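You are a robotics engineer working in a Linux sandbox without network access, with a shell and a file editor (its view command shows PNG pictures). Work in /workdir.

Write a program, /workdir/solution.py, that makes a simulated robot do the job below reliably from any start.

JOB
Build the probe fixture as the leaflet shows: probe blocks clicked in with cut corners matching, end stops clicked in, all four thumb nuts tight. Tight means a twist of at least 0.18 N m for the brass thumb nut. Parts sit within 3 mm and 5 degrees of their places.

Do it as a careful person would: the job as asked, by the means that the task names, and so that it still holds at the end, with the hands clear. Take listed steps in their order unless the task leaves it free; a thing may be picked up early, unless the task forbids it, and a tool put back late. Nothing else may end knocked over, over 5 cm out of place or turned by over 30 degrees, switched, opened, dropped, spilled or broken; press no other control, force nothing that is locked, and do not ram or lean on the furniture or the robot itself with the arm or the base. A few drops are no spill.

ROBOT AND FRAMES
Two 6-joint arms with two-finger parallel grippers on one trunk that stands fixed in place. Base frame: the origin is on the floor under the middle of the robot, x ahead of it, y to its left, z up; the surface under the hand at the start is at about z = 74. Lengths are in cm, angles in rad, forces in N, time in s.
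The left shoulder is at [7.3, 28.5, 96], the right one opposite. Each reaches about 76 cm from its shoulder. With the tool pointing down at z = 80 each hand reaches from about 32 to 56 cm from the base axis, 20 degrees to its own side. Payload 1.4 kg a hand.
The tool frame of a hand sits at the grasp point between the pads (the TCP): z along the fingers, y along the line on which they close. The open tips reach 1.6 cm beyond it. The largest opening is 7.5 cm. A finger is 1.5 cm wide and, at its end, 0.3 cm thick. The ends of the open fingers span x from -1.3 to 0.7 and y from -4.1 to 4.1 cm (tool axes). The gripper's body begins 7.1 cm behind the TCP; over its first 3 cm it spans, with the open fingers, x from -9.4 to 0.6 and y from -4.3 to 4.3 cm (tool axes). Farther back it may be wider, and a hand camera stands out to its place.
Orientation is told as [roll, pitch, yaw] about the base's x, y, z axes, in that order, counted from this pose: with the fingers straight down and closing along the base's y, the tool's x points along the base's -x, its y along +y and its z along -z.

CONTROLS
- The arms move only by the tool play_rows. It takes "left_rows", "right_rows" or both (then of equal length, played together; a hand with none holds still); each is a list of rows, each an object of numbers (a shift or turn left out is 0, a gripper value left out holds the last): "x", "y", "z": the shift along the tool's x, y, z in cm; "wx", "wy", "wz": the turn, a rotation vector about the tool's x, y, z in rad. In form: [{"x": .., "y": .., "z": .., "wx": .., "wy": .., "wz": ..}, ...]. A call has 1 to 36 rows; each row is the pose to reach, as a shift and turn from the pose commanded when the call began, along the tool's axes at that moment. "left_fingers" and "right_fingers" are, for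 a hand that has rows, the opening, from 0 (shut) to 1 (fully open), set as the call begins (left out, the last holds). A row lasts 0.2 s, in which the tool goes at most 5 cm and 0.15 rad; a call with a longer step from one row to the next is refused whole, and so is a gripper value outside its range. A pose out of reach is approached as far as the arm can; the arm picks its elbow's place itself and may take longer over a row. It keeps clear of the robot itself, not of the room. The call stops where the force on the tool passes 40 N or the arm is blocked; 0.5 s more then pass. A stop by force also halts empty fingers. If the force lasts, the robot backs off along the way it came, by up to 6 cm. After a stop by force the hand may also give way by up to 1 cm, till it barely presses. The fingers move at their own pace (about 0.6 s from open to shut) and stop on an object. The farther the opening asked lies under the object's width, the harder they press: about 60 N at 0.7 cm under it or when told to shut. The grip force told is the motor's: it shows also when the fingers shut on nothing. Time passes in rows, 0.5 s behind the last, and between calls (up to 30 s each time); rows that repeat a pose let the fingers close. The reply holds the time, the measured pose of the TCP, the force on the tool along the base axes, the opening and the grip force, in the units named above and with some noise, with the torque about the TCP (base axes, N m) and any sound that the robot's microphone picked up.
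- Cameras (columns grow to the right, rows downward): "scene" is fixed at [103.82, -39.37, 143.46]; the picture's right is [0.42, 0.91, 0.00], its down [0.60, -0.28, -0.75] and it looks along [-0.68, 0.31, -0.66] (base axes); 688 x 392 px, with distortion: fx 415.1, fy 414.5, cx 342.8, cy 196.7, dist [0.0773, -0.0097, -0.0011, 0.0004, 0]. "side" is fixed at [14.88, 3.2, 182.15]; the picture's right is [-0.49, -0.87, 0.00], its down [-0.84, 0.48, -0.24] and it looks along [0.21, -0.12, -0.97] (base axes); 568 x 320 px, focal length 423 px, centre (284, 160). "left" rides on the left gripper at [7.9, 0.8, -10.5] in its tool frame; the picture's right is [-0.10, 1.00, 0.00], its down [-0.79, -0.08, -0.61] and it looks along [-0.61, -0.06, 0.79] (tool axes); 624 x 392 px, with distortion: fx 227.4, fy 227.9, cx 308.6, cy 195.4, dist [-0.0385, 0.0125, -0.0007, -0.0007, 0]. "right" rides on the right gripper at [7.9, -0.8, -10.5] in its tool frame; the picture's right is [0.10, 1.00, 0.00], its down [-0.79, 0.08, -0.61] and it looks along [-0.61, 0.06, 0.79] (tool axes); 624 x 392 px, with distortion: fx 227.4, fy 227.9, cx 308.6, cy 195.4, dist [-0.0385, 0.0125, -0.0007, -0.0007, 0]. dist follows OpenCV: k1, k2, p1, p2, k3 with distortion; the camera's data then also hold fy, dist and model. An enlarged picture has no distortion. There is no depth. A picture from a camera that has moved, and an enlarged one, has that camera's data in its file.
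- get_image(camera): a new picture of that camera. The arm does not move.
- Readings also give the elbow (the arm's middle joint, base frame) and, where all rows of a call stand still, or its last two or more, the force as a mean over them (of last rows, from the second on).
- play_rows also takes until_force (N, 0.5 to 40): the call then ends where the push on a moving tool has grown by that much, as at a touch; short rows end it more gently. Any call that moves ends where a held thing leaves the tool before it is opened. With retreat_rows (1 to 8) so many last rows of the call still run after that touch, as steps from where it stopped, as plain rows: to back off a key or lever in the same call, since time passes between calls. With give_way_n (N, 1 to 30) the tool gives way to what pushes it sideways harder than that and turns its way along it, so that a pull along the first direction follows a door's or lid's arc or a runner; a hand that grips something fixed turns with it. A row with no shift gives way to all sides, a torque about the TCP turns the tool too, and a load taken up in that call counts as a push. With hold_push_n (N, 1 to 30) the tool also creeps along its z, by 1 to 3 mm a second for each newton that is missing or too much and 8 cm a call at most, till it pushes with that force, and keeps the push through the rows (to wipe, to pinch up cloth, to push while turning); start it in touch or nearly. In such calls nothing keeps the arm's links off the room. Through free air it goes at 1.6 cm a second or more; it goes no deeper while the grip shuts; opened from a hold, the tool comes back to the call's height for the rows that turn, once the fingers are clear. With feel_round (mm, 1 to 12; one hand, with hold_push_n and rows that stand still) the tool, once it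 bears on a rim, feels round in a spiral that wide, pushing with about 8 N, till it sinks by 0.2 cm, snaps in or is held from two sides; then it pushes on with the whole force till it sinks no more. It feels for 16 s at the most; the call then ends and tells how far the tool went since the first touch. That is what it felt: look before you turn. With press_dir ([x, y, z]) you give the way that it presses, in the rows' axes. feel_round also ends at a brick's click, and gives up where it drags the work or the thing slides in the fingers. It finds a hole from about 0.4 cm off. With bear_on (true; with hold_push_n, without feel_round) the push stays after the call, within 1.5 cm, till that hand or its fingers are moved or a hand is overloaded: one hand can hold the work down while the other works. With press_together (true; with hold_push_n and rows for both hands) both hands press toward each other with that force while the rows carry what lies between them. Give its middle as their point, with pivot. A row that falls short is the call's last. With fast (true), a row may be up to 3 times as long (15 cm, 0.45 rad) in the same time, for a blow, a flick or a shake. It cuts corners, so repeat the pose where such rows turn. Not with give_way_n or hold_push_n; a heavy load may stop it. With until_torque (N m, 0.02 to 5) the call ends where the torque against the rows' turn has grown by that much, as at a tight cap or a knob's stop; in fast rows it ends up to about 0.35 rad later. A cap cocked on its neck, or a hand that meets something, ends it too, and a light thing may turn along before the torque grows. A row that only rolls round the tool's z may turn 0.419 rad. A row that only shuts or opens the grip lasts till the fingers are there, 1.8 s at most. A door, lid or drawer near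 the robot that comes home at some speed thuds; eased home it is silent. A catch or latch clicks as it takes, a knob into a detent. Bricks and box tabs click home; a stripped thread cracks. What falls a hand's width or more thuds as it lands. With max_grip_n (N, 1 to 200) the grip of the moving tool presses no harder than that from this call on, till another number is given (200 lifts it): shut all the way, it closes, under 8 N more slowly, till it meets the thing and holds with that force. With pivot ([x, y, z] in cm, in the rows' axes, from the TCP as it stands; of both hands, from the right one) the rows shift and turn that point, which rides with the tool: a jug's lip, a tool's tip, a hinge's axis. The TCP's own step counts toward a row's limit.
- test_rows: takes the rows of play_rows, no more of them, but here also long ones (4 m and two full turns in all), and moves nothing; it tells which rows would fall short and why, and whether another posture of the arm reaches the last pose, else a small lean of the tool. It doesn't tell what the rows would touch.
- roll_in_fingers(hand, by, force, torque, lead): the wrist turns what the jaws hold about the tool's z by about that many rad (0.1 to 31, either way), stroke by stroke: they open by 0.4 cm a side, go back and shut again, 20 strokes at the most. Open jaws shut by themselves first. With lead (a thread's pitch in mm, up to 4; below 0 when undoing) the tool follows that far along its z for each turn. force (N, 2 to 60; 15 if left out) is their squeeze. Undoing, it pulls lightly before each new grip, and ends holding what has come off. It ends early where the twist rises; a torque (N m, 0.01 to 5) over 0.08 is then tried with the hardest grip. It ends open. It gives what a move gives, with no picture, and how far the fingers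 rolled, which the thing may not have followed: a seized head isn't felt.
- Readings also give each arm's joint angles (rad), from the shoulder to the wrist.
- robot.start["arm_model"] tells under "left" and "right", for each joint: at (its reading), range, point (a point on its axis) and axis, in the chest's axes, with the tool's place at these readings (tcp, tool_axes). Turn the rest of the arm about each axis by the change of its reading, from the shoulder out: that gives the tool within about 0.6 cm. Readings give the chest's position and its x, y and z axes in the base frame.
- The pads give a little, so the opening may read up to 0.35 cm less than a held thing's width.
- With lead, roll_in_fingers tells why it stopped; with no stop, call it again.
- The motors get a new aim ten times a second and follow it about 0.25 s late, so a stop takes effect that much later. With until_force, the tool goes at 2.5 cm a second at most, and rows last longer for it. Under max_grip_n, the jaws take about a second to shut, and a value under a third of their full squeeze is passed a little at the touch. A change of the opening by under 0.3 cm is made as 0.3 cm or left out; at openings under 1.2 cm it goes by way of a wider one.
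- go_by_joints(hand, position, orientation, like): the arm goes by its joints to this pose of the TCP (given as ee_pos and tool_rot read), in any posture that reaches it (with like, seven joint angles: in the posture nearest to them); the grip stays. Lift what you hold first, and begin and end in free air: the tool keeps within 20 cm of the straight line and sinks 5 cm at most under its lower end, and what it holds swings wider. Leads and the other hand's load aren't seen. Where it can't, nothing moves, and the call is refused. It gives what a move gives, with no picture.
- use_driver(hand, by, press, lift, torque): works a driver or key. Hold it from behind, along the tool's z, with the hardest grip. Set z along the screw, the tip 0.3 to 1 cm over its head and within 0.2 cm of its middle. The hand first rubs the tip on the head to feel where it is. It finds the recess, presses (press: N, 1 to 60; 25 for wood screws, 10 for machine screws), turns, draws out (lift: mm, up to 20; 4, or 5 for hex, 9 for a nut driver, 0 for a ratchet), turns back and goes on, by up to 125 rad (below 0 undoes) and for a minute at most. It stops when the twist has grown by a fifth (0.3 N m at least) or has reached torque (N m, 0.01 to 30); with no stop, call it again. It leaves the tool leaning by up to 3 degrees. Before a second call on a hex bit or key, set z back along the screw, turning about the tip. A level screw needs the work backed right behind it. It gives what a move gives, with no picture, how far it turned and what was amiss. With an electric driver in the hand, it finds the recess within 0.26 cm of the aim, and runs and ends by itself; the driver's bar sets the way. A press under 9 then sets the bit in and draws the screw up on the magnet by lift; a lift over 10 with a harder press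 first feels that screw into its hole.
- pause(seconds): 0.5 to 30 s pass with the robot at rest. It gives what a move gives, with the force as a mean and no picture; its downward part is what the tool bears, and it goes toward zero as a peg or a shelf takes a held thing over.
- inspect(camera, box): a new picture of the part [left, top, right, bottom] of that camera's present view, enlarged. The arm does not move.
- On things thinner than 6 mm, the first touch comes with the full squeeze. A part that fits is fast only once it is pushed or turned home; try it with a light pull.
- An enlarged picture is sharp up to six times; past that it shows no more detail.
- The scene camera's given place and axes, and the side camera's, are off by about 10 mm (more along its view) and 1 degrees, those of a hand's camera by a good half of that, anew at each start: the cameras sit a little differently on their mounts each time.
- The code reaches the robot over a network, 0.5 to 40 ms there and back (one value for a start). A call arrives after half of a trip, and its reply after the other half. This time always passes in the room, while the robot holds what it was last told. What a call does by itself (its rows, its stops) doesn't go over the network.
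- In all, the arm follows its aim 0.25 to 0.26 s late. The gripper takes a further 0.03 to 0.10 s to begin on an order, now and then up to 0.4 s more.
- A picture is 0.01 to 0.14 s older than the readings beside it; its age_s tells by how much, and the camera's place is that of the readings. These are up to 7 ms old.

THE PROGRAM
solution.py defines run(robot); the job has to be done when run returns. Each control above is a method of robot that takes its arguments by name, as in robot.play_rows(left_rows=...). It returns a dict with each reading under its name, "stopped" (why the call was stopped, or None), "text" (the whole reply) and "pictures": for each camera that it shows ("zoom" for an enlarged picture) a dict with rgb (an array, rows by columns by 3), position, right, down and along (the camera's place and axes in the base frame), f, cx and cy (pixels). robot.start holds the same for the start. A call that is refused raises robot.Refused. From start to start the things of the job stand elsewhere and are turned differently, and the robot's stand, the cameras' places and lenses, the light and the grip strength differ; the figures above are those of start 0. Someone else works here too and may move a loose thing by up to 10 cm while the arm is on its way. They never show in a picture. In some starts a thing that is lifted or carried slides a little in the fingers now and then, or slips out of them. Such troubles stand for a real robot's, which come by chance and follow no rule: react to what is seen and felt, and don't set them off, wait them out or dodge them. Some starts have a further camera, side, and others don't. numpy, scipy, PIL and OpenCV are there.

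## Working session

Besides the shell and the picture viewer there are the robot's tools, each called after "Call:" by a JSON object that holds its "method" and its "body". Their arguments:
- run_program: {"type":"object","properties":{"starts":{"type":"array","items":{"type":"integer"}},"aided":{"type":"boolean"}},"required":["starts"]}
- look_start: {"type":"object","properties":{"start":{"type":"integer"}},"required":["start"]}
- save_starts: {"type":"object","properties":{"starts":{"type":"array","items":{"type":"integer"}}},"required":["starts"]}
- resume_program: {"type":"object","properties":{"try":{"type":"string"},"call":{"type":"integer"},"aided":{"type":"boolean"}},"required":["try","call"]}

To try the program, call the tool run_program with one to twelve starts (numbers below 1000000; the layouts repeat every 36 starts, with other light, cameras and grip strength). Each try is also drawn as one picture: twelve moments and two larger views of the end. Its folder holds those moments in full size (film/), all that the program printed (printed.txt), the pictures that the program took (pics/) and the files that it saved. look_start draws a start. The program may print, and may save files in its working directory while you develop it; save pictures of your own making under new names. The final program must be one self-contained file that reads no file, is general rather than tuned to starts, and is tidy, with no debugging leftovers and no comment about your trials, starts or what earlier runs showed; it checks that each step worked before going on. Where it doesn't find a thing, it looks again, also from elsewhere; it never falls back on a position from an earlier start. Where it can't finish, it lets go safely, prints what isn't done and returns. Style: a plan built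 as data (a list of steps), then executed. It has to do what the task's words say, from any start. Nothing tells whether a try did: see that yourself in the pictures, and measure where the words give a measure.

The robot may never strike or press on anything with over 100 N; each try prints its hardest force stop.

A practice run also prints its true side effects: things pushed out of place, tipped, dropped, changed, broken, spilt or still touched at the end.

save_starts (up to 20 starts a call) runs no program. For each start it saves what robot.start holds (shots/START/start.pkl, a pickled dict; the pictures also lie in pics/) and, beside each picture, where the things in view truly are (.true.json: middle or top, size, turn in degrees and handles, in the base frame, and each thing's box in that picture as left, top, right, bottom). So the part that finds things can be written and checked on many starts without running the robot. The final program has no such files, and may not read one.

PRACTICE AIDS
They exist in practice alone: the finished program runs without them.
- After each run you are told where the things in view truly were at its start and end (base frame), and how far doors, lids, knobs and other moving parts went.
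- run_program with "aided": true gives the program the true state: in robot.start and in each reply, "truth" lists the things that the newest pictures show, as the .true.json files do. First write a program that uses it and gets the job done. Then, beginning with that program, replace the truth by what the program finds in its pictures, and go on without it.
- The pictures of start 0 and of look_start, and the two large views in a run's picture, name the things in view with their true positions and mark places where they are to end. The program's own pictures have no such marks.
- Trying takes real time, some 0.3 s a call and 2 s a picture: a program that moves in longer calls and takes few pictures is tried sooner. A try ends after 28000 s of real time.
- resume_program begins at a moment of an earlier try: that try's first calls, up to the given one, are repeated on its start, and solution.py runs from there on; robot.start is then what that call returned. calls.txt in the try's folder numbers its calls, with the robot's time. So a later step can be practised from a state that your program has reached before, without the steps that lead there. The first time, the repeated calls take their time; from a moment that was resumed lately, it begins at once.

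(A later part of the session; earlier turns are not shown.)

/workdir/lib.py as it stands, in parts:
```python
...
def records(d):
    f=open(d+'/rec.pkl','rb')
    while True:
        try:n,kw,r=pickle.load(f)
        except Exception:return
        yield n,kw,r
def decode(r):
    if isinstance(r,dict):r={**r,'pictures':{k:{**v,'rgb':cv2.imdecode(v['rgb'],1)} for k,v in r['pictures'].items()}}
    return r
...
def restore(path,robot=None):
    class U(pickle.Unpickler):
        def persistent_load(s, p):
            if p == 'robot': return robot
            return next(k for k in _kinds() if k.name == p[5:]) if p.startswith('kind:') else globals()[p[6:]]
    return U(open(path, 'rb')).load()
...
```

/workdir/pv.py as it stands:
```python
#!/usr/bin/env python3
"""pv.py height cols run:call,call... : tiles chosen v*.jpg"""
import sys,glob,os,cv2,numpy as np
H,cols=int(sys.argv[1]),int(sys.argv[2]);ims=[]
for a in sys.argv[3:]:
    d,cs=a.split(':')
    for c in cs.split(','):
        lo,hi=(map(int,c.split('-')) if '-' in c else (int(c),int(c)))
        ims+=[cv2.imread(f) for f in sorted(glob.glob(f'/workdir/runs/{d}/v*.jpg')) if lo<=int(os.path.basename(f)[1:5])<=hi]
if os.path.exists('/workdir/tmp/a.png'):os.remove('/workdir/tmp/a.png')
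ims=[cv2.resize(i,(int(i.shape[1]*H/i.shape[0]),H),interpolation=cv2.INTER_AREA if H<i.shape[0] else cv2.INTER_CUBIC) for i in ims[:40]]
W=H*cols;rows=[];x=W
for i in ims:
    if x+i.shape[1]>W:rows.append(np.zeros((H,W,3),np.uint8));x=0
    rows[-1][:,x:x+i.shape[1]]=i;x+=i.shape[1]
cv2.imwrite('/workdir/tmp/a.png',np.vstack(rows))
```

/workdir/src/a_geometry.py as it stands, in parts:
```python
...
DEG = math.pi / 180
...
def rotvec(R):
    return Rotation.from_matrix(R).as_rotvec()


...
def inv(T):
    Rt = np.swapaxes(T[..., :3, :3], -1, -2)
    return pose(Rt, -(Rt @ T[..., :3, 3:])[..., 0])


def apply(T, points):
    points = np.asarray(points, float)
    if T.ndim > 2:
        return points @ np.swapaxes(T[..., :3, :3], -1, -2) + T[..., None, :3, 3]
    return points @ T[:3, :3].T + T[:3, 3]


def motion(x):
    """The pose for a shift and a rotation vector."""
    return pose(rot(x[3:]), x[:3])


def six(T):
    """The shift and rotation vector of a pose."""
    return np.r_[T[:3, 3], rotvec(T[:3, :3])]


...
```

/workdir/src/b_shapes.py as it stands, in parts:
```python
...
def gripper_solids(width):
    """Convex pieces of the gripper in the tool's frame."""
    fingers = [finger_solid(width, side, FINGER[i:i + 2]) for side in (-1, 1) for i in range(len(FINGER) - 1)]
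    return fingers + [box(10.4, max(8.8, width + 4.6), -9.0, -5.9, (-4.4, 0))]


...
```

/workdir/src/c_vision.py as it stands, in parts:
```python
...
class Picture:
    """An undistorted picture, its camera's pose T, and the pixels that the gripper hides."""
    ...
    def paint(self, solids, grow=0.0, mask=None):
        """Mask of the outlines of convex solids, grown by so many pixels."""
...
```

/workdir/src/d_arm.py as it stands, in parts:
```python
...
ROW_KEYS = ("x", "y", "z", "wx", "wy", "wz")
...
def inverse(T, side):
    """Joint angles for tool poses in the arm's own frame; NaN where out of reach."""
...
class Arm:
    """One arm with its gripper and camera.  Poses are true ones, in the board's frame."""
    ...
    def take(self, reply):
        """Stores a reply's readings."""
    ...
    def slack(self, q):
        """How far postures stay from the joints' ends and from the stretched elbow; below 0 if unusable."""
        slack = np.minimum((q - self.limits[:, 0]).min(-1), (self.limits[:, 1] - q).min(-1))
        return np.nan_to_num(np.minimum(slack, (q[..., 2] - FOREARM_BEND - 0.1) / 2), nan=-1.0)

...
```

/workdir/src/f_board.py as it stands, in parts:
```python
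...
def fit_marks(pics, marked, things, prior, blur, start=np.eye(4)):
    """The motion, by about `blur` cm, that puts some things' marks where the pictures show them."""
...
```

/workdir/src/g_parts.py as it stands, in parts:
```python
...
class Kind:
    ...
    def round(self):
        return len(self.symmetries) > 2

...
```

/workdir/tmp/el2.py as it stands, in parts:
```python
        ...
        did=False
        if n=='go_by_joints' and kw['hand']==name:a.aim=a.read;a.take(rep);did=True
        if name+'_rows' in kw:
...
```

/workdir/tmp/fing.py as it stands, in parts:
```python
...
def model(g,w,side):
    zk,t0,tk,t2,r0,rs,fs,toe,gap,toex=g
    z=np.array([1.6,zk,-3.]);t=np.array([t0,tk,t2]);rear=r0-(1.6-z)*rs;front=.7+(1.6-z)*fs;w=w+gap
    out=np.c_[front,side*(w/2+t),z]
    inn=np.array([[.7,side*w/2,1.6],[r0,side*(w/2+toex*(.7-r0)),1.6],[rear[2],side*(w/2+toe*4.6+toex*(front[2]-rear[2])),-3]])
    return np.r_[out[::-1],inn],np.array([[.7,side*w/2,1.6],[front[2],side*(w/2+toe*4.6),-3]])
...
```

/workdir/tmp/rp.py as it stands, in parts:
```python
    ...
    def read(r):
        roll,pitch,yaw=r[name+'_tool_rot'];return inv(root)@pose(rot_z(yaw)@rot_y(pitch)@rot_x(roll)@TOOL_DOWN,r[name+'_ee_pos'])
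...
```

```bash
cd /workdir && export OMP_NUM_THREADS=1 && cat > tmp/t.py <<'EOF'
exec(open('/workdir/lib.py').read())
cell=restore('runs/032_start20/snap_10.pkl');arm=cell.arms[1]
for k,(n,kw,rep) in enumerate(records('runs/032_start20')):
    if n!='inspect' and k>0 and isinstance(rep,dict):arm.take(rep)
    if k in (951,955,970,978,1054):
        arm.correction=np.eye(4)
        pic=Picture(decode(rep)['pictures']['zoom'],arm.camera);pic.paint([apply(arm.tool,s) for s in gripper_solids(arm.width)],pic.f*.008,pic.hidden)
        marked=[t for t in cell.things if t.fixed and t.marks]
        doubt=arm.model.doubt(arm.q)
        for m,blur in ((9,.08),(100,.3),(400,.6)):
            fit=fit_marks([pic],marked,cell.things,np.linalg.inv(m*doubt),blur)
            print(k,arm.q,m,round(fit.matched,2),fit.count,six(fit.T)*[10,10,10,57,57,57],'cam',six(inv(pic.T)@inv(fit.T)@pic.T)*[10,10,10,57,57,57])
print(arm.model.x.reshape(5,6)[2:]/DEG)
EOF
python3 tmp/t.py
```

```text
951 [ 0.34  1.23  0.45  1.28  1.25 -1.31] 9 0.2 53 [ 0.96  0.43 -1.12 -0.01 -0.03  0.01] cam [ 0.85  0.75 -0.88 -0.01  0.01  0.03]
951 [ 0.34  1.23  0.45  1.28  1.25 -1.31] 100 0.61 157 [-0.26 10.22 -1.55  0.63 -0.69  0.02] cam [-0.67 -3.09 -8.46  0.47  0.5   0.63]
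951 [ 0.34  1.23  0.45  1.28  1.25 -1.31] 400 0.63 141 [10.    9.95  4.93  2.3   1.32  0.44] cam [15.36  4.97 -4.03  2.56 -0.63 -0.52]
955 [ 0.35  1.16  0.58  1.27  1.26 -1.31] 9 0.53 129 [ 2.55 -1.59  2.84  0.15 -0.06  0.14] cam [ 2.44 -0.39  3.34  0.14 -0.05  0.16]
955 [ 0.35  1.16  0.58  1.27  1.26 -1.31] 100 0.68 163 [2.64 4.89 0.81 0.49 0.07 0.01] cam [ 3.56 -0.77 -2.84  0.49  0.03  0.03]
955 [ 0.35  1.16  0.58  1.27  1.26 -1.31] 400 0.63 148 [-0.64  6.43 -1.19  1.95  2.54  0.59] cam [ 8.84  9.78 -6.35  2.48 -1.63 -1.33]
970 [ 0.34  1.22  0.44  1.29  1.25 -1.32] 9 0.66 188 [ 1.22  1.14 -2.06  0.3   0.67 -0.22] cam [ 2.04  3.99 -2.05  0.4  -0.14 -0.64]
970 [ 0.34  1.22  0.44  1.29  1.25 -1.32] 100 0.76 210 [ 0.08  1.74 -2.97  0.81  1.88 -0.31] cam [ 3.69  8.92 -3.51  1.15 -0.63 -1.6 ]
970 [ 0.34  1.22  0.44  1.29  1.25 -1.32] 400 0.77 210 [ 0.12  2.92 -3.    3.31  1.78 -0.47] cam [ 0.55 19.44 -2.43  3.54  0.09 -1.35]
978 [ 0.3   1.11  0.57  1.3   1.13 -1.35] 9 0.81 206 [ 2.66 -2.04  2.2  -0.41  0.01  0.03] cam [ 2.84 -2.39  2.83 -0.4  -0.1  -0.05]
978 [ 0.3   1.11  0.57  1.3   1.13 -1.35] 100 0.71 178 [ 2.38  1.76  1.73  0.92  0.27 -0.21] cam [ 1.97  2.84  0.7   0.94  0.2  -0.19]
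978 [ 0.3   1.11  0.57  1.3   1.13 -1.35] 400 0.67 167 [ 2.51  1.09  1.64  1.02  0.42 -0.61] cam [ 0.8   4.05  1.61  1.04  0.5  -0.51]
1054 [0.35 0.85 1.11 0.75 1.54 0.11] 9 0.81 262 [-1.25  0.6   1.54  0.13 -0.03 -0.05] cam [-0.7  -0.41  1.75  0.07 -0.01 -0.12]
1054 [0.35 0.85 1.11 0.75 1.54 0.11] 100 0.82 251 [-1.25  0.62  1.54  0.15 -0.04 -0.04] cam [-0.65 -0.35  1.74  0.08 -0.02 -0.13]
1054 [0.35 0.85 1.11 0.75 1.54 0.11] 400 0.82 251 [-1.25  0.61  1.55  0.14 -0.04 -0.05] cam [-0.66 -0.37  1.76  0.08 -0.02 -0.13]
[[ 0.    0.02  0.08  3.06  3.11 -0.86]
 [ 0.    0.06  0.03  0.37  1.22 -0.01]
 [ 0.    0.    0.    0.15  0.06 -0.04]]
```

```bash
cd /workdir && ./lg 032_start18 530 880 'marks|SNAP|CPU|heat|above|displacement' | cut -c1-128 | awk '!/touched/ || NR%2'; rm -f tmp/a.png; ./pv.py 200 7 032_start18:531-625,845-875
```

```text
530 see red [-0.26 0.42 0.1 0.54 0.47 0.22] m 0.90 n 90 fill 0.86
530 DONE click in the red
530 pick spring right cost 6.6 open 3.2 lean 0 rest [-13. -43. 0. 0. 0. 0.]
534 see spring [-0.12 2.23 -0.03 -0.25 -0.06 0.06] m 0.65 n 47 fill 0.83
538 down [0.81 -0.25 1.4]
539 gripped 1.35 1.4 [-0.66 -0.15 -1.38]
541 see spring [0.93 0.01 0.56 -0. -0.12 -0.] m 0.33 n 6 fill 0.91
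553 identify spring 2 [-13.05 -43.01 1.21] up [-0. 0. 1.] yaw -3 m 0.63 fill 0.88 score 7.7 gap -0.09
553 pick spring left cost 3.6 open 3.2 lean 45 rest None
557 see spring [2.69 0.03 -0.28 0. -0.01 0.02] m 0.32 n 23 fill 0.79
563 down [4.69 -0.73 0.03]
564 gripped 1.32 1.4 [5. -1.03 -1.15]
566 see spring [0.37 -0.01 1.17 -0.01 0.07 0.] m 0.27 n 7 fill 0.89
566 TROUBLE put a spring on the far left post - the spring doesn't sit in the fingers as it should
581 identify spring 2 [-11.16 9.06 1.06] up [0. -0. 1.] yaw -4 m 0.61 fill 0.85 score 7.3 gap -0.24
581 pick spring left cost 0.7 open 3.2 lean 7 rest None
584 see spring [-2.49 -1.94 -0.11 -0.14 0.02 0.] m 0.46 n 33 fill 0.88
590 down [2.26 -0.31 -0.65]
591 gripped 1.32 1.4 [1.46 -0.03 -1.45]
593 see spring [0.98 -0.05 -0.37 0.03 -0.77 -0.] m 0.50 n 11 fill 0.88
593 goal 0.2 [0.3 0.4 0.29] lean 8 slack 0.30
613 touched [0. 0.] [5.96 -2.49 36.74]
615 lowered [16.05 -6.57 -2.33]
619 see spring [-1.54 -0.51 -0.39 0.04 -0.11 -0.] m 0.00 n 0 fill 0.00
619 TROUBLE put a spring on the far left post - the spring doesn't sit in its place
627 identify spring 2 [-15.33 -10.17 1.14] up [-0.05 -0.02 1.] yaw 1 m 0.59 fill 0.80 score 6.1 gap -0.20
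627 pick spring left cost 4.2 open 3.2 lean 3 rest None
630 see spring [0.89 -3.29 0.3 -0.15 0.05 0.06] m 0.38 n 27 fill 0.78
636 down [2.1 -0.67 -0.52]
637 gripped 1.3 1.4 [2.82 0.54 -0.73]
639 see spring [0.79 -0.08 0.65 -0.01 -0.13 -0.] m 0.50 n 12 fill 0.86
639 goal 1.3 [-0.01 0.28 0.4] lean 0 slack 0.43
642 see spring [-2.21 -0.03 -1.8 -0.02 -0.08 -0.] m 0.31 n 11 fill 0.88
642 SLID [2.25 -0.02 1.79 0.02 -0.08 0.]
661 touched [0. 0.] [5.34 -0.82 40.46]
680 touched [-1.3 0.] [0.66 0.07 39.47]
700 touched [0. -1.3] [6.68 -1.65 40.3]
720 touched [-1.69 -1.69] [2.61 -2.77 40.96]
740 touched [-1.69 1.69] [0.81 1.08 40.8]
741 TROUBLE put a spring on the far left post - the spring doesn't go over the posts
756 identify spring 2 [-10.43 -47.4 1.01] up [-0. -0. 1.] yaw 2 m 0.57 fill 0.81 score 6.9 gap -0.30
756 pick spring right cost 7.2 open 3.2 lean 0 rest [-13. -11. 0. 0. 0. 0.]
759 see spring [1.47 3.03 -0.03 -0.13 -0.02 -0.15] m 0.52 n 37 fill 0.81
763 down [0.22 -0.55 0.59]
764 gripped 1.32 1.4 [-1.57 -1.24 -1.]
766 see spring [1.44 -0.06 0.14 0. -0.06 0.] m 0.44 n 7 fill 0.93
778 identify spring 2 [-13.09 -11.2 1.11] up [0. 0. 1.] yaw 3 m 0.49 fill 0.77 score 6.2 gap -0.20
778 pick spring left cost 4.2 open 3.2 lean 0 rest None
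782 see spring [0.12 0.58 -0.08 0.19 -0.07 -0.14] m 0.39 n 28 fill 0.80
788 down [2.83 -0.23 -0.76]
789 gripped 1.3 1.4 [2.44 0.65 -1.85]
791 see spring [2.67 -0.06 2. -0.01 -0.16 -0.] m 0.59 n 10 fill 0.88
791 SLID [-2.59 -0.07 -2.01 0.01 -0.16 0.]
792 goal 1.4 [-0.03 0.27 0.4] lean 0 slack 0.48
804 touched [0. 0.] [5.82 -0.04 41.74]
824 touched [1.3 0.] [6.26 -0.01 41.97]
844 touched [0. 1.3] [2.18 1.27 36.68]
846 lowered [1.8 -1.26 27.02]
848 lowered [1.01 -1.47 15.31]
850 lowered [0.77 -1.15 13.81]
854 see spring [0.18 0.54 0.17 -1.83 -0.31 -0.02] m 0.54 n 22 fill 0.75
854 DONE put a spring on the far left post
860 identify spring 2 [5.86 9.2 2.92] up [0. -0. 1.] yaw -11 m 0.58 fill 0.72 score 4.6 gap -0.18
860 pick spring left cost 5.6 open 3.2 lean 15 rest None
863 see spring [0.85 -0.06 0.05 -0.07 0. -0.] m 0.66 n 21 fill 0.93
869 down [2.94 -0.18 -0.64]
870 gripped 1.35 1.4 [2.94 1.15 -2.07]
872 see spring [-0.58 -0.04 -0.65 -0.01 -0.01 0.] m 0.13 n 4 fill 0.97
872 TROUBLE put a spring on the far right post - the spring doesn't sit in the fingers as it should
```

View /workdir/tmp/a.png

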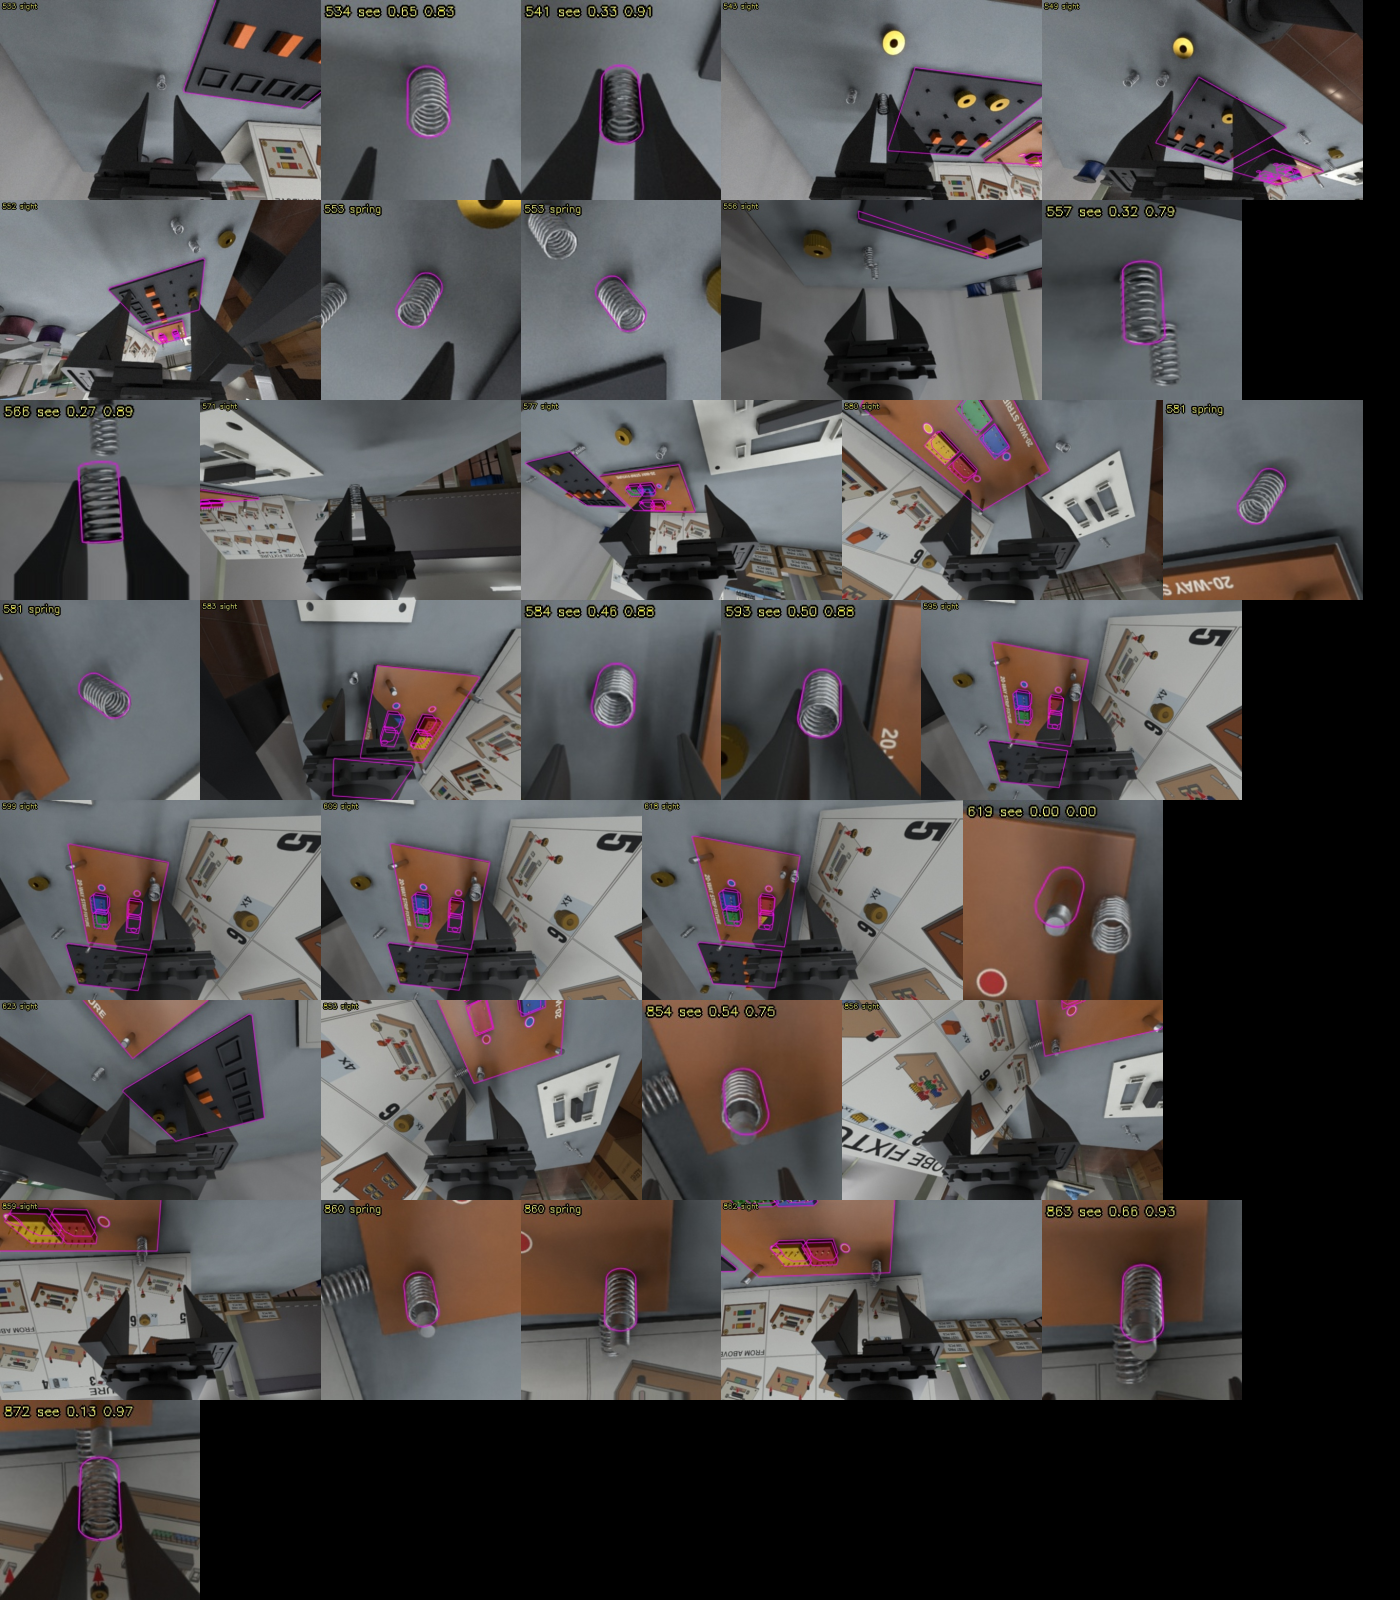

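```bash
cd /workdir && export OMP_NUM_THREADS=1 && cat > tmp/drift.py <<'EOF'
exec(open('/workdir/lib.py').read())
class R:pass
for d in sys.argv[1:]:
  it=records('runs/'+d);_,_,st=next(it);r=R();r.start=decode(st)
  arms={n:Arm(r,n,np.eye(4)) for n in ('left','right')};out={'left':[],'right':[]}
  for k,(n,kw,rep) in enumerate(it):
    if not isinstance(rep,dict) or n=='inspect':continue
    for name,a in arms.items():
        if n=='go_by_joints' and kw['hand']==name:a.aim=a.read;a.take(rep);out[name].append((k+1,None))
        if name+'_rows' in kw:
            aims=[a.aim@motion(np.array([row[x] for x in ROW_KEYS])) for row in kw[name+'_rows']]
            a.aim=aims[-1];a.take(rep)
            if len(aims)>5 and not rep['stopped']:out[name].append((k+1,np.r_[(a.read[:3,3]-a.aim[:3,3])*10,rotvec(a.read[:3,:3]@a.aim[:3,:3].T)/DEG]))
  for name,o in out.items():
    s='';buf=[]
    for k,e in o+[(9999,None)]:
        if e is not None:buf.append(e)
        if (e is None or len(buf)==12) and len(buf)>3:
            s+=f' {k}:'+str(np.median(buf,0)[:3].round(0).astype(int)).replace('  ',' ');buf=[]
        if e is None:s+=' R';buf=[]
    print(d,name,s)
EOF
python3 tmp/drift.py 032_start18 032_start0 032_start28
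```

```text
032_start18 left  75:[0 0 0] 257:[ 2 -3 1] 418:[ 2 -4 1] 569:[ 5 -2 0] 640:[ 6 -1 0] 881:[ 5 -2 -1] 1008:[ 6 -2 1] 1033:[ 4 -1 1] R 9999:[1 1 1] R
032_start18 right  53:[ 0 0 -1] 111:[0 0 1] R 501:[ 1 -1 2] R 765:[ 1 0 -1] 9999:[ 1 -1 3] R
032_start0 left  75:[0 0 0] 558:[1 0 0] 591:[1 1 2] 616:[1 1 1] R R
032_start0 right  53:[0 0 0] 110:[1 1 1] 251:[0 0 1] 408:[0 1 0] 521:[ 0 1 -1] 662:[ 2 1 -2] 702:[ 1 1 -4] 725:[ 1 1 -4] 749:[ 2 1 -4] R 807:[0 1 0] 831:[ 0 0 -3] 855:[ 0 0 -2] 877:[ 0 1 -2] R 929:[ 1 -1 -3] 951:[ 0 -1 -2] 973:[ 0 -1 -2] R R R R R
032_start28 left  140:[0 0 0] 288:[0 0 0] 9999:[0 0 0] R
032_start28 right  53:[ 0 -1 -1] 94:[0 0 0] 130:[0 0 1] 188:[0 0 0] 304:[0 0 0] 468:[0 0 3] 522:[0 0 0] 560:[0 0 0] 602:[0 0 1] 638:[1 1 0] 680:[ 0 -1 0] 721:[ 0 -1 -1] 760:[0 0 0] 9999:[ 1 0 -1] R
```

```bash
cd /workdir && export OMP_NUM_THREADS=1 && cat > tmp/drift2.py <<'EOF'
exec(open('/workdir/lib.py').read())
class R:pass
d,name,lo,hi=sys.argv[1],sys.argv[2],int(sys.argv[3]),int(sys.argv[4])
it=records('runs/'+d);_,_,st=next(it);r=R();r.start=decode(st);a=Arm(r,name,np.eye(4));t=0
for k,(n,kw,rep) in enumerate(it):
    if not isinstance(rep,dict) or n=='inspect':continue
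    if n=='go_by_joints' and kw['hand']==name:a.aim=a.read;a.take(rep)
    if name+'_rows' in kw:
        aims=[a.aim@motion(np.array([row[x] for x in ROW_KEYS])) for row in kw[name+'_rows']]
        a.aim=aims[-1];a.take(rep);qs=inverse(np.array(aims),a.side)
        if lo<=k+1<=hi and len(aims)>=int(sys.argv[5]):print(k+1,len(aims),round(rep['t']-t,1),((a.read[:3,3]-a.aim[:3,3])*10).round(1),(rotvec(a.read[:3,:3]@a.aim[:3,:3].T)/DEG).round(1),a.q,round(a.slack(qs).min(),2),rep['text'].split('chest axes')[-1][50:250].replace('\n',' '))
    t=rep['t']
EOF
python3 tmp/drift2.py 032_start18 left 70 215 4; python3 tmp/drift2.py 032_start18 left 440 570 6; ./lg 032_start18 178 470 'marks|SNAP|CPU|heat|above|displacement' | cut -c1-120 | awk '!/touched/ || NR%2'
```

```text
72 8 18.4 [ 1.7 -0.1  1.9] [-0.6 -0.5  0. ] [0.38 0.52 1.74 1.13 1.76 1.05] 0.4 0]]
75 14 3.5 [ 0.   0.1 -1.1] [0.2 0.5 0.2] [-0.24  0.18  2.33  0.48  1.15 -0.3 ] 0.43 0]]
78 27 6.2 [1.2 2.6 2. ] [0.1 0.2 0. ] [1.14 1.2  0.8  0.33 1.35 0.04] 0.22 0]]
81 31 8.1 [ 3.3 -3.9 -0.7] [-0.2  0.1  0.1] [-0.41  0.27  1.44  1.45  1.62 -0.01] 0.09 0]]
120 14 3.3 [ 4.3 -3.4  1.5] [-0.4 -0.1 -0.1] [0.49 0.69 1.48 0.87 1.67 0.43] 0.1 0]] stops so far: 1
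124 5 1.5 [ 2.8 -2.6  1.8] [0.2 0.1 0.3] [0.49 0.73 1.5  0.82 1.67 0.43] 0.59 0]] stops so far: 1
125 5 1.5 [ 2.8 -3.6  3.3] [-0.2 -0.3  0.2] [0.49 0.73 1.54 0.77 1.67 0.43] 0.6 0]] stops so far: 1
126 5 1.5 [ 1.7 -4.5  2.7] [-0.1 -0.3 -0. ] [0.49 0.75 1.56 0.73 1.67 0.43] 0.61 0]] stops so far: 1
127 5 1.5 [ 1.7 -3.3  1.7] [-0.1 -0.2  0.1] [0.49 0.75 1.56 0.73 1.67 0.43] 0.62 0]] stops so far: 1
133 5 1.5 [ 7.4 -4.3 16. ] [-1.3 -1.2 -0.1] [0.49 0.8  1.5  0.8  1.67 0.43] 0.59 01, 0.0001, 1.0]] stops so far: 1
137 5 1.5 [ 1.3 -1.4 -4.7] [0.3 0.6 0.2] [0.48 0.74 1.39 0.97 1.66 0.42] 0.54 0]] stops so far: 1
140 10 2.7 [ 3.3 -1.5  2.5] [ 0.3 -0.1  0.3] [0.79 0.99 0.9  0.62 1.62 0.57] 0.31 0]] stops so far: 1
143 16 3.9 [ 0.8 -4.3  1.5] [-0.1  0.1  0.4] [ 0.65  1.05  0.81  0.67  1.36 -0.87] 0.26 0]] stops so far: 1
146 24 7.7 [ 4.  -3.5 -0.8] [-0.3  0.  -0.2] [-0.41  0.27  1.43  1.46  1.61 -0.  ] 0.08 0]] stops so far: 1
183 15 3.5 [ 7.2 -2.7  4.7] [-0.3 -0.3  0.2] [0.62 0.56 1.79 0.81 1.6  0.92] 0.1 0]] stops so far: 1
187 5 1.5 [ 3.2 -3.   2.3] [0.1 0.1 0. ] [0.63 0.6  1.84 0.72 1.6  0.92] 0.76 0]] stops so far: 1
188 5 1.5 [ 4.6 -4.6  4.1] [-0.1 -0.1 -0.1] [0.63 0.62 1.86 0.68 1.6  0.92] 0.77 0]] stops so far: 1
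189 5 1.5 [ 3.  -4.9  3.6] [-0.1 -0.1 -0. ] [0.63 0.64 1.88 0.64 1.6  0.92] 0.78 0]] stops so far: 1
190 5 1.5 [ 3.3 -4.4  2.9] [-0.1 -0.1 -0. ] [0.63 0.64 1.88 0.64 1.6  0.92] 0.78 0]] stops so far: 1
191 5 1.6 [ 3.5 -4.4  2.8] [-0.1 -0.1 -0. ] [0.63 0.64 1.88 0.64 1.6  0.92] 0.78 0]] stops so far: 1
193 6 1.7 [ 1.  -2.8 -4.2] [0.2 0.5 0.1] [0.62 0.56 1.81 0.79 1.6  0.92] 0.75 0]] stops so far: 1
195 30 6.7 [ 2.4 -4.7  1. ] [-0.1  0.   0.3] [ 0.52  1.01  0.92  1.23  1.61 -1.1 ] 0.32 0]] stops so far: 1
198 4 1.4 [ 2.3 -4.8 -0.2] [-0.   0.2  0.2] [ 0.52  1.01  1.    1.14  1.61 -1.1 ] 0.31 0]] stops so far: 1
199 5 1.5 [ 3.5 -4.2  3.4] [-0.4 -0.3  0.1] [ 0.52  1.02  1.01  1.12  1.6  -1.1 ] 0.35 0]] stops so far: 1
202 5 1.9 [ 4.2 -4.4  2.4] [ 0.  -0.2 -0. ] [ 0.52  1.02  1.04  1.09  1.61 -1.1 ] 0.36 0]] stops so far: 1
203 5 1.5 [ 2.5 -3.6 -0.9] [ 0.2  0.1 -0. ] [ 0.52  1.02  1.06  1.08  1.61 -1.1 ] 0.38 0]] stops so far: 1
204 5 1.6 [ 2.4 -4.2  4.5] [ 0.2 -0.2 -0. ] [ 0.52  1.01  1.07  1.07  1.61 -1.1 ] 0.38 0]] stops so far: 1
205 4 1.3 [ 5.3 -0.2 10.6] [ 0.4 -0.7  0. ] [ 0.52  1.03  1.03  1.1   1.61 -1.1 ] 0.37 0]] stops so far: 1
208 5 1.5 [ 4.1 -3.6  3.9] [-0.5 -0.3  0.1] [ 0.52  1.01  1.01  1.12  1.6  -1.1 ] 0.36 0]] stops so far: 1
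211 5 1.6 [ 2.8 -2.3  1.1] [-0.2  0.2  0.4] [ 0.52  1.01  1.06  1.08  1.6  -1.1 ] 0.36 0]] stops so far: 1
212 5 1.5 [ 2.8 -2.   4.6] [ 0.  -0.1  0.3] [ 0.52  1.01  1.07  1.07  1.6  -1.1 ] 0.38 0]] stops so far: 1
440 6 1.7 [ 0.2 -5.5 -5.1] [-0.8  0.5  0. ] [-0.9   0.57  1.77  0.81  1.76  1.4 ] 0.67 0]] stops so far: 1
443 36 7.9 [ 4.1 -0.7  4.9] [-0.  -0.5  0.8] [0.42 0.93 1.03 1.07 1.66 0.37] 0.33 0]] stops so far: 1
467 16 5.7 [ 5.1 -2.5 -0.7] [ 0.1 -0.1  0.1] [-0.41  0.27  1.43  1.45  1.61 -0.01] 0.09 0]] stops so far: 1
510 14 3.3 [2.3 1.3 3.5] [-0.2  0.2  0.1] [0.26 0.77 1.34 1.04 1.6  1.78] 0.1 0]] stops so far: 2
524 6 1.7 [ 9.9 -7.  19.9] [-1.8 -1.6 -0.3] [0.27 0.91 1.3  1.03 1.62 1.78] 0.27 0.0, 1.0]] stops so far: 2
531 14 11.0 [ 6.6 -1.4 -3. ] [0.3 0.  0.2] [-0.41  0.28  1.43  1.44  1.61 -0.  ] 0.08 0]] stops so far: 2
555 31 6.7 [ 8.6 -0.2  5.1] [-0.2 -0.2  0.3] [1.18 1.22 0.75 0.38 1.66 0.02] 0.11 0]] stops so far: 2
565 6 1.8 [ 6.9 -2.  -8.6] [0.3 0.  0.4] [1.18 1.27 0.66 0.41 1.66 0.02] 0.2 0]] stops so far: 2
569 36 7.9 [ 5.  -2.  -1.7] [0.  0.2 0.3] [-0.17  0.57  1.53  0.43  1.24 -0.54] 0.05 0]] stops so far: 2
570 19 4.3 [5.6 0.4 1. ] [ 0.3 -0.2  0.2] [-0.99  0.4   2.25  0.    0.98 -0.88] 0.62 0]] stops so far: 2
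178 see blue [-0.13 -0.07 0.61 0.51 -0.03 -0.38] m 0.94 n 72 fill 0.74
178 DONE click in the blue
181 key yellow [-0.91 -0.21 0.34] 0.86
181 keyed yellow 110 [0. 0. 1.]
181 pick yellow left cost 0.5 open 4.4 lean 0 rest None
185 see yellow [0.76 -0.35 -0.57 -0.06 -0.05 -0.3] m 0.89 n 113 fill 0.98
191 down [0.4 -1.33 -0.17]
192 gripped 2.5 2.6 [0.61 -1.33 -0.64]
194 see yellow [-0.2 -1.79 -0.27 -1.87 0.09 0.13] m 0.76 n 62 fill 0.89
194 goal 0.4 [0.4 0.4 0.4] lean 0 slack 0.37
205 touched [0. 0.] [-0.41 -0.89 5.67]
222 touched [1.3 0.] [0.19 0.5 4.14]
241 touched [0. 1.3] [-0. -0.19 4.6]
251 TROUBLE click in the yellow - the yellow probe block doesn't go into its socket
266 identify yellow 2 [-14.9 46.57 1.28] up [-0. -0. 1.] yaw -180 m 0.75 fill 0.98 score 15.9 gap -0.05
266 pick yellow left cost 0.5 open 5.2 lean 8 rest None
269 see yellow [0.72 0.62 1.12 -0.04 0.47 0.01] m 0.85 n 122 fill 0.99
273 down [1.03 -0.18 0.62]
274 gripped 3.3 3.4 [0.37 -0.48 -0.66]
276 see yellow [-0.95 -0.11 -0.55 0. -2.94 0.01] m 0.77 n 78 fill 0.81
276 SLID [2.48 -0.11 0.32 -0.01 -2.94 -0.01]
277 goal 0.3 [0.4 0.4 0.4] lean 5 slack 0.35
296 touched [0. 0.] [-1.01 -1.63 7.28]
313 touched [-1.3 0.] [-1.7 -2.24 7.2]
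332 touched [0. -1.3] [0.02 -2.37 7.5]
333 TROUBLE click in the yellow - the yellow probe block doesn't go into its socket
347 identify yellow 2 [-14.89 46.56 1.59] up [-0.01 0. 1.] yaw 0 m 0.80 fill 0.96 score 15.9 gap 0.25
347 pick yellow left cost 0.5 open 5.2 lean 7 rest None
350 see yellow [-2.16 -0.25 3.75 -0.06 0.17 0.33] m 0.82 n 119 fill 0.99
354 down [0.23 -0.47 0.59]
355 gripped 3.3 3.4 [0.45 0.02 0.52]
357 see yellow [0.48 -0.08 -0.36 -0.02 -2.97 0.03] m 0.76 n 78 fill 0.81
357 goal 0.3 [0.4 0.4 0.4] lean 8 slack 0.41
378 touched [0. 0.] [-1.29 -2.64 7.8]
396 touched [-1.3 0.] [1.21 -0.46 7.72]
414 touched [0. -1.3] [0.28 -1.38 7.3]
415 TROUBLE click in the yellow - the yellow probe block doesn't go into its socket
429 identify yellow 2 [-14.9 46.4 1.47] up [-0. 0. 1.] yaw 135 m 0.86 fill 0.98 score 17.1 gap 0.14
429 pick yellow left cost 0.5 open 5.2 lean 7 rest None
432 see yellow [1.62 -0.87 1.23 -0.25 -0.79 0.15] m 0.99 n 143 fill 0.99
438 down [0.82 -1. -0.78]
439 gripped 3.3 3.4 [1.41 -0.81 -0.57]
441 see yellow [-1.58 -0. 0.23 0.03 0.11 -0.02] m 0.76 n 77 fill 0.99
441 SLID [1.48 -0.02 -0.43 -0.03 0.11 0.02]
442 goal 0.9 [0.34 0.34 0.34] lean 8 slack 0.41
455 touched [0. 0.] [-0.59 0.44 2.16]
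456 press 7 [3.1 -1.98 4.84] [-0.3 1.1 6.8]
457 press 12 [3.09 -1.98 4.76] [-0.7 0.5 11.8]
458 press 17 [3.1 -2. 4.67] [-2.6 1. 15.2]
459 heard snap
459 press 21 [3.1 -2.03 4.61] [-2.8 2. 20.1]
466 see yellow [-0.75 0.19 1.37 0.28 0.2 0.34] m 0.99 n 119 fill 0.97
466 DONE click in the yellow
466 keyed red -1 [-0. -0. 1.]
466 pick red right cost 5.8 open 4.4 lean 45 rest None
470 see red [-1.4 1.3 2.15 0.46 0. -0.37] m 0.94 n 108 fill 0.87
```

```bash
cd /workdir && for s in 0 28 31 33 20 18; do echo -n "$s: "; grep -hE "touched|heard|DONE|TROUBLE|lowered" runs/032_start$s/log.txt | sed -E 's/^\[[^]]*\] //; s/touched.*\[.* (-?[0-9.]+) *\]$/t\1/; s/lowered.* (-?[0-9.]+) *\]$/L\1/; s/DONE.*/OK|/; s/TROUBLE.*/X|/; s/heard //' | tr '\n' ' ' | cut -c1-700; echo; done; ./lg 032_start31 282 464 'marks|SNAP|CPU|heat|above|displacement' | cut -c1-120 | awk '!/touched/ || NR%2'|head -40; rm -f tmp/a.png; ./pv.py 200 7 032_start31:300-335,455-462 032_start28:500-545,660-690,770-784
```

```text
0: t1.76 snap OK| t7.01 t7.87 t6.96 t7.5 t7.91 t1.98 snap OK| t1.19 snap OK| t6.41 t6.83 t7.06 t7.4 t6.03 t1.48 snap OK| X| t35.12 L-3.31 OK| t35.63 L32.37 L29.57 L2.73 OK| t38.01 t39.07 t37.25 L-0.74 OK| t36.37 L0.34 OK| t4.96 L-0.61 OK| t5.99 OK| X| t6.23 OK| t7.44 t8.74 OK| t10.82 X| X| X| X| 

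28: t1.9 snap OK| t1.56 snap OK| t1.63 snap OK| t1.32 snap OK| t38. t37.55 t39.32 t38.87 t37.19 L-0.54 OK| t41.58 t38.61 t41.98 t36.62 L2.77 OK| t36.38 L1.95 OK| X| X| X| X| 

31: t0.53 snap OK| t1.67 snap OK| t1.55 snap OK| t-0.95 snap X| X| pop t6.53 t6.61 t6.62 t6.73 t6.54 t6.11 X| t1.53 snap X| 

33: X| X| X| X| 

20: t1.17 snap OK| t2.29 snap OK| t6.18 t6.89 t6.32 t1.84 snap OK| t5.63 t1.03 snap pop snap OK| t36.18 L27.51 L27.3 L27.3 OK| t39.14 t38.65 t37.83 t37.66 t38.21 t37.54 t38.12 t40.09 t41.88 t39.9 X| t36.16 L-1.52 OK| X| t33.45 L-2.14 OK| t37. L21.51 L21.34 L21.37 X| X| t36.6 L6.61 L0.64 OK| t4.32 L0.18 OK| t6.93 X| OK| X| X| t10.21 X| X| 

18: t0.71 snap OK| t0.71 snap OK| t5.67 t4.77 t4.14 t6.69 t4.6 t6.5 X| t7.58 t7.28 t7.56 t7.2 t7.87 t7.5 X| t7.37 t7.8 t7.5 t7.72 t7.27 t7.3 X| t2.16 snap OK| t4.2 t0.75 snap OK| X| t38.64 t36.74 L-2.33 X| t40.61 t40.46 t39.97 t39.47 t39.74 t40.3 t40.11 t40.96 t40.78 t40.8 X| t41.74 t38.92 t41.97 t41.21 t36.68 L27.02 L15.31 L13.81 OK| X| t41.07 t40.95 t39.18 t41.68 t41.51 t40.94 t39.87 t40.38 t41.14 t41.6 X| X| X| 

282 see yellow [0.2 0.45 1.06 0. -0.16 -0.44] m 0.95 n 110 fill 0.99
282 DONE click in the yellow
282 keyed red 0 [-0. 0. 1.]
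282 pick red right cost 1.8 open 4.4 lean 15 rest None
286 see red [0.53 2.84 1.03 0.35 0.02 0.11] m 0.92 n 106 fill 0.90
290 down [0.29 -0.13 1.69]
291 gripped 2.52 2.6 [0.01 -0. 1.22]
293 see red [-0.07 0.18 -0.11 1.08 0.09 -0.06] m 0.64 n 56 fill 0.84
293 goal 1.1 [0.4 0.4 0.4] lean 15 slack 0.21
306 press 7 [3.27 1.75 4.65] [-2. -2. 6.2]
307 press 12 [3.19 1.8 4.48] [1.3 0.6 12.4]
308 press 17 [3.07 1.79 4.29] [-3.5 -2.9 15.8]
309 heard snap
309 press 21 [2.9 1.79 4.04] [0.7 1.1 20.]
316 see red [2.92 0.08 0.2 0.01 0.06 -0.36] m 0.00 n 0 fill 0.20
316 TROUBLE click in the red - the red probe block doesn't sit in its place
323 identify red 2 [1.54 0.91 3.24] up [1. -0. 0.] yaw 12 m 0.15 fill 0.29 score -0.9 gap 0.14
323 TROUBLE click in the red - the red probe block is not where it was
328 identify red 1 [3.21 1.95 3.48] up [0. 0. 1.] yaw 180 m 0.65 fill 0.77 score 8.1 gap 0.35
334 identify red 2 [3.12 1.89 3.52] up [-0. 0. 1.] yaw 0 m 0.62 fill 0.77 score 10.0 gap 0.39
337 key red [-0.7 -0.65 0.3] 0.0
340 key red [0.62 -0.72 0.32] 0.0
343 key red [-0.9 0.3 0.3] -0.4
346 key red [-0.86 -0.4 0.32] -0.4
346 keyed red 180 [0. -0. 1.]
346 pick red left cost 1.6 open 4.4 lean 7 rest None
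350 see red [-2.19 -4. 0.66 -0.05 -0.01 0.] m 0.75 n 77 fill 0.88
354 down [0.2 0.77 1.18]
355 gripped 2.52 2.6 [0.6 0.79 0.11]
356 heard pop
357 see red [0.08 -2.67 1.9 -0.37 -0.01 -0.03] m 0.40 n 26 fill 0.78
357 SLID [-2.21 0.07 -2.21 -0.01 -0.37 0.03]
358 goal 0.6 [0.3 0.4 0.4] lean 8 slack 0.45
369 touched [0. 0.] [0.35 -0.99 6.53]
387 touched [1.3 0.] [1.67 -1.04 6.62]
405 touched [0. 1.3] [-1.69 0.57 6.54]
414 TROUBLE click in the red - the red probe block doesn't go into its socket
429 identify red 2 [-12.95 52.58 1.53] up [-0.02 0.01 1.] yaw 0 m 0.85 fill 0.89 score 14.9 gap 0.18
429 pick red left cost 1.1 open 4.4 lean 7 rest None
432 see red [-0.33 -0.4 -0.11 -0.48 -0.06 0.1] m 0.98 n 113 fill 0.92
```

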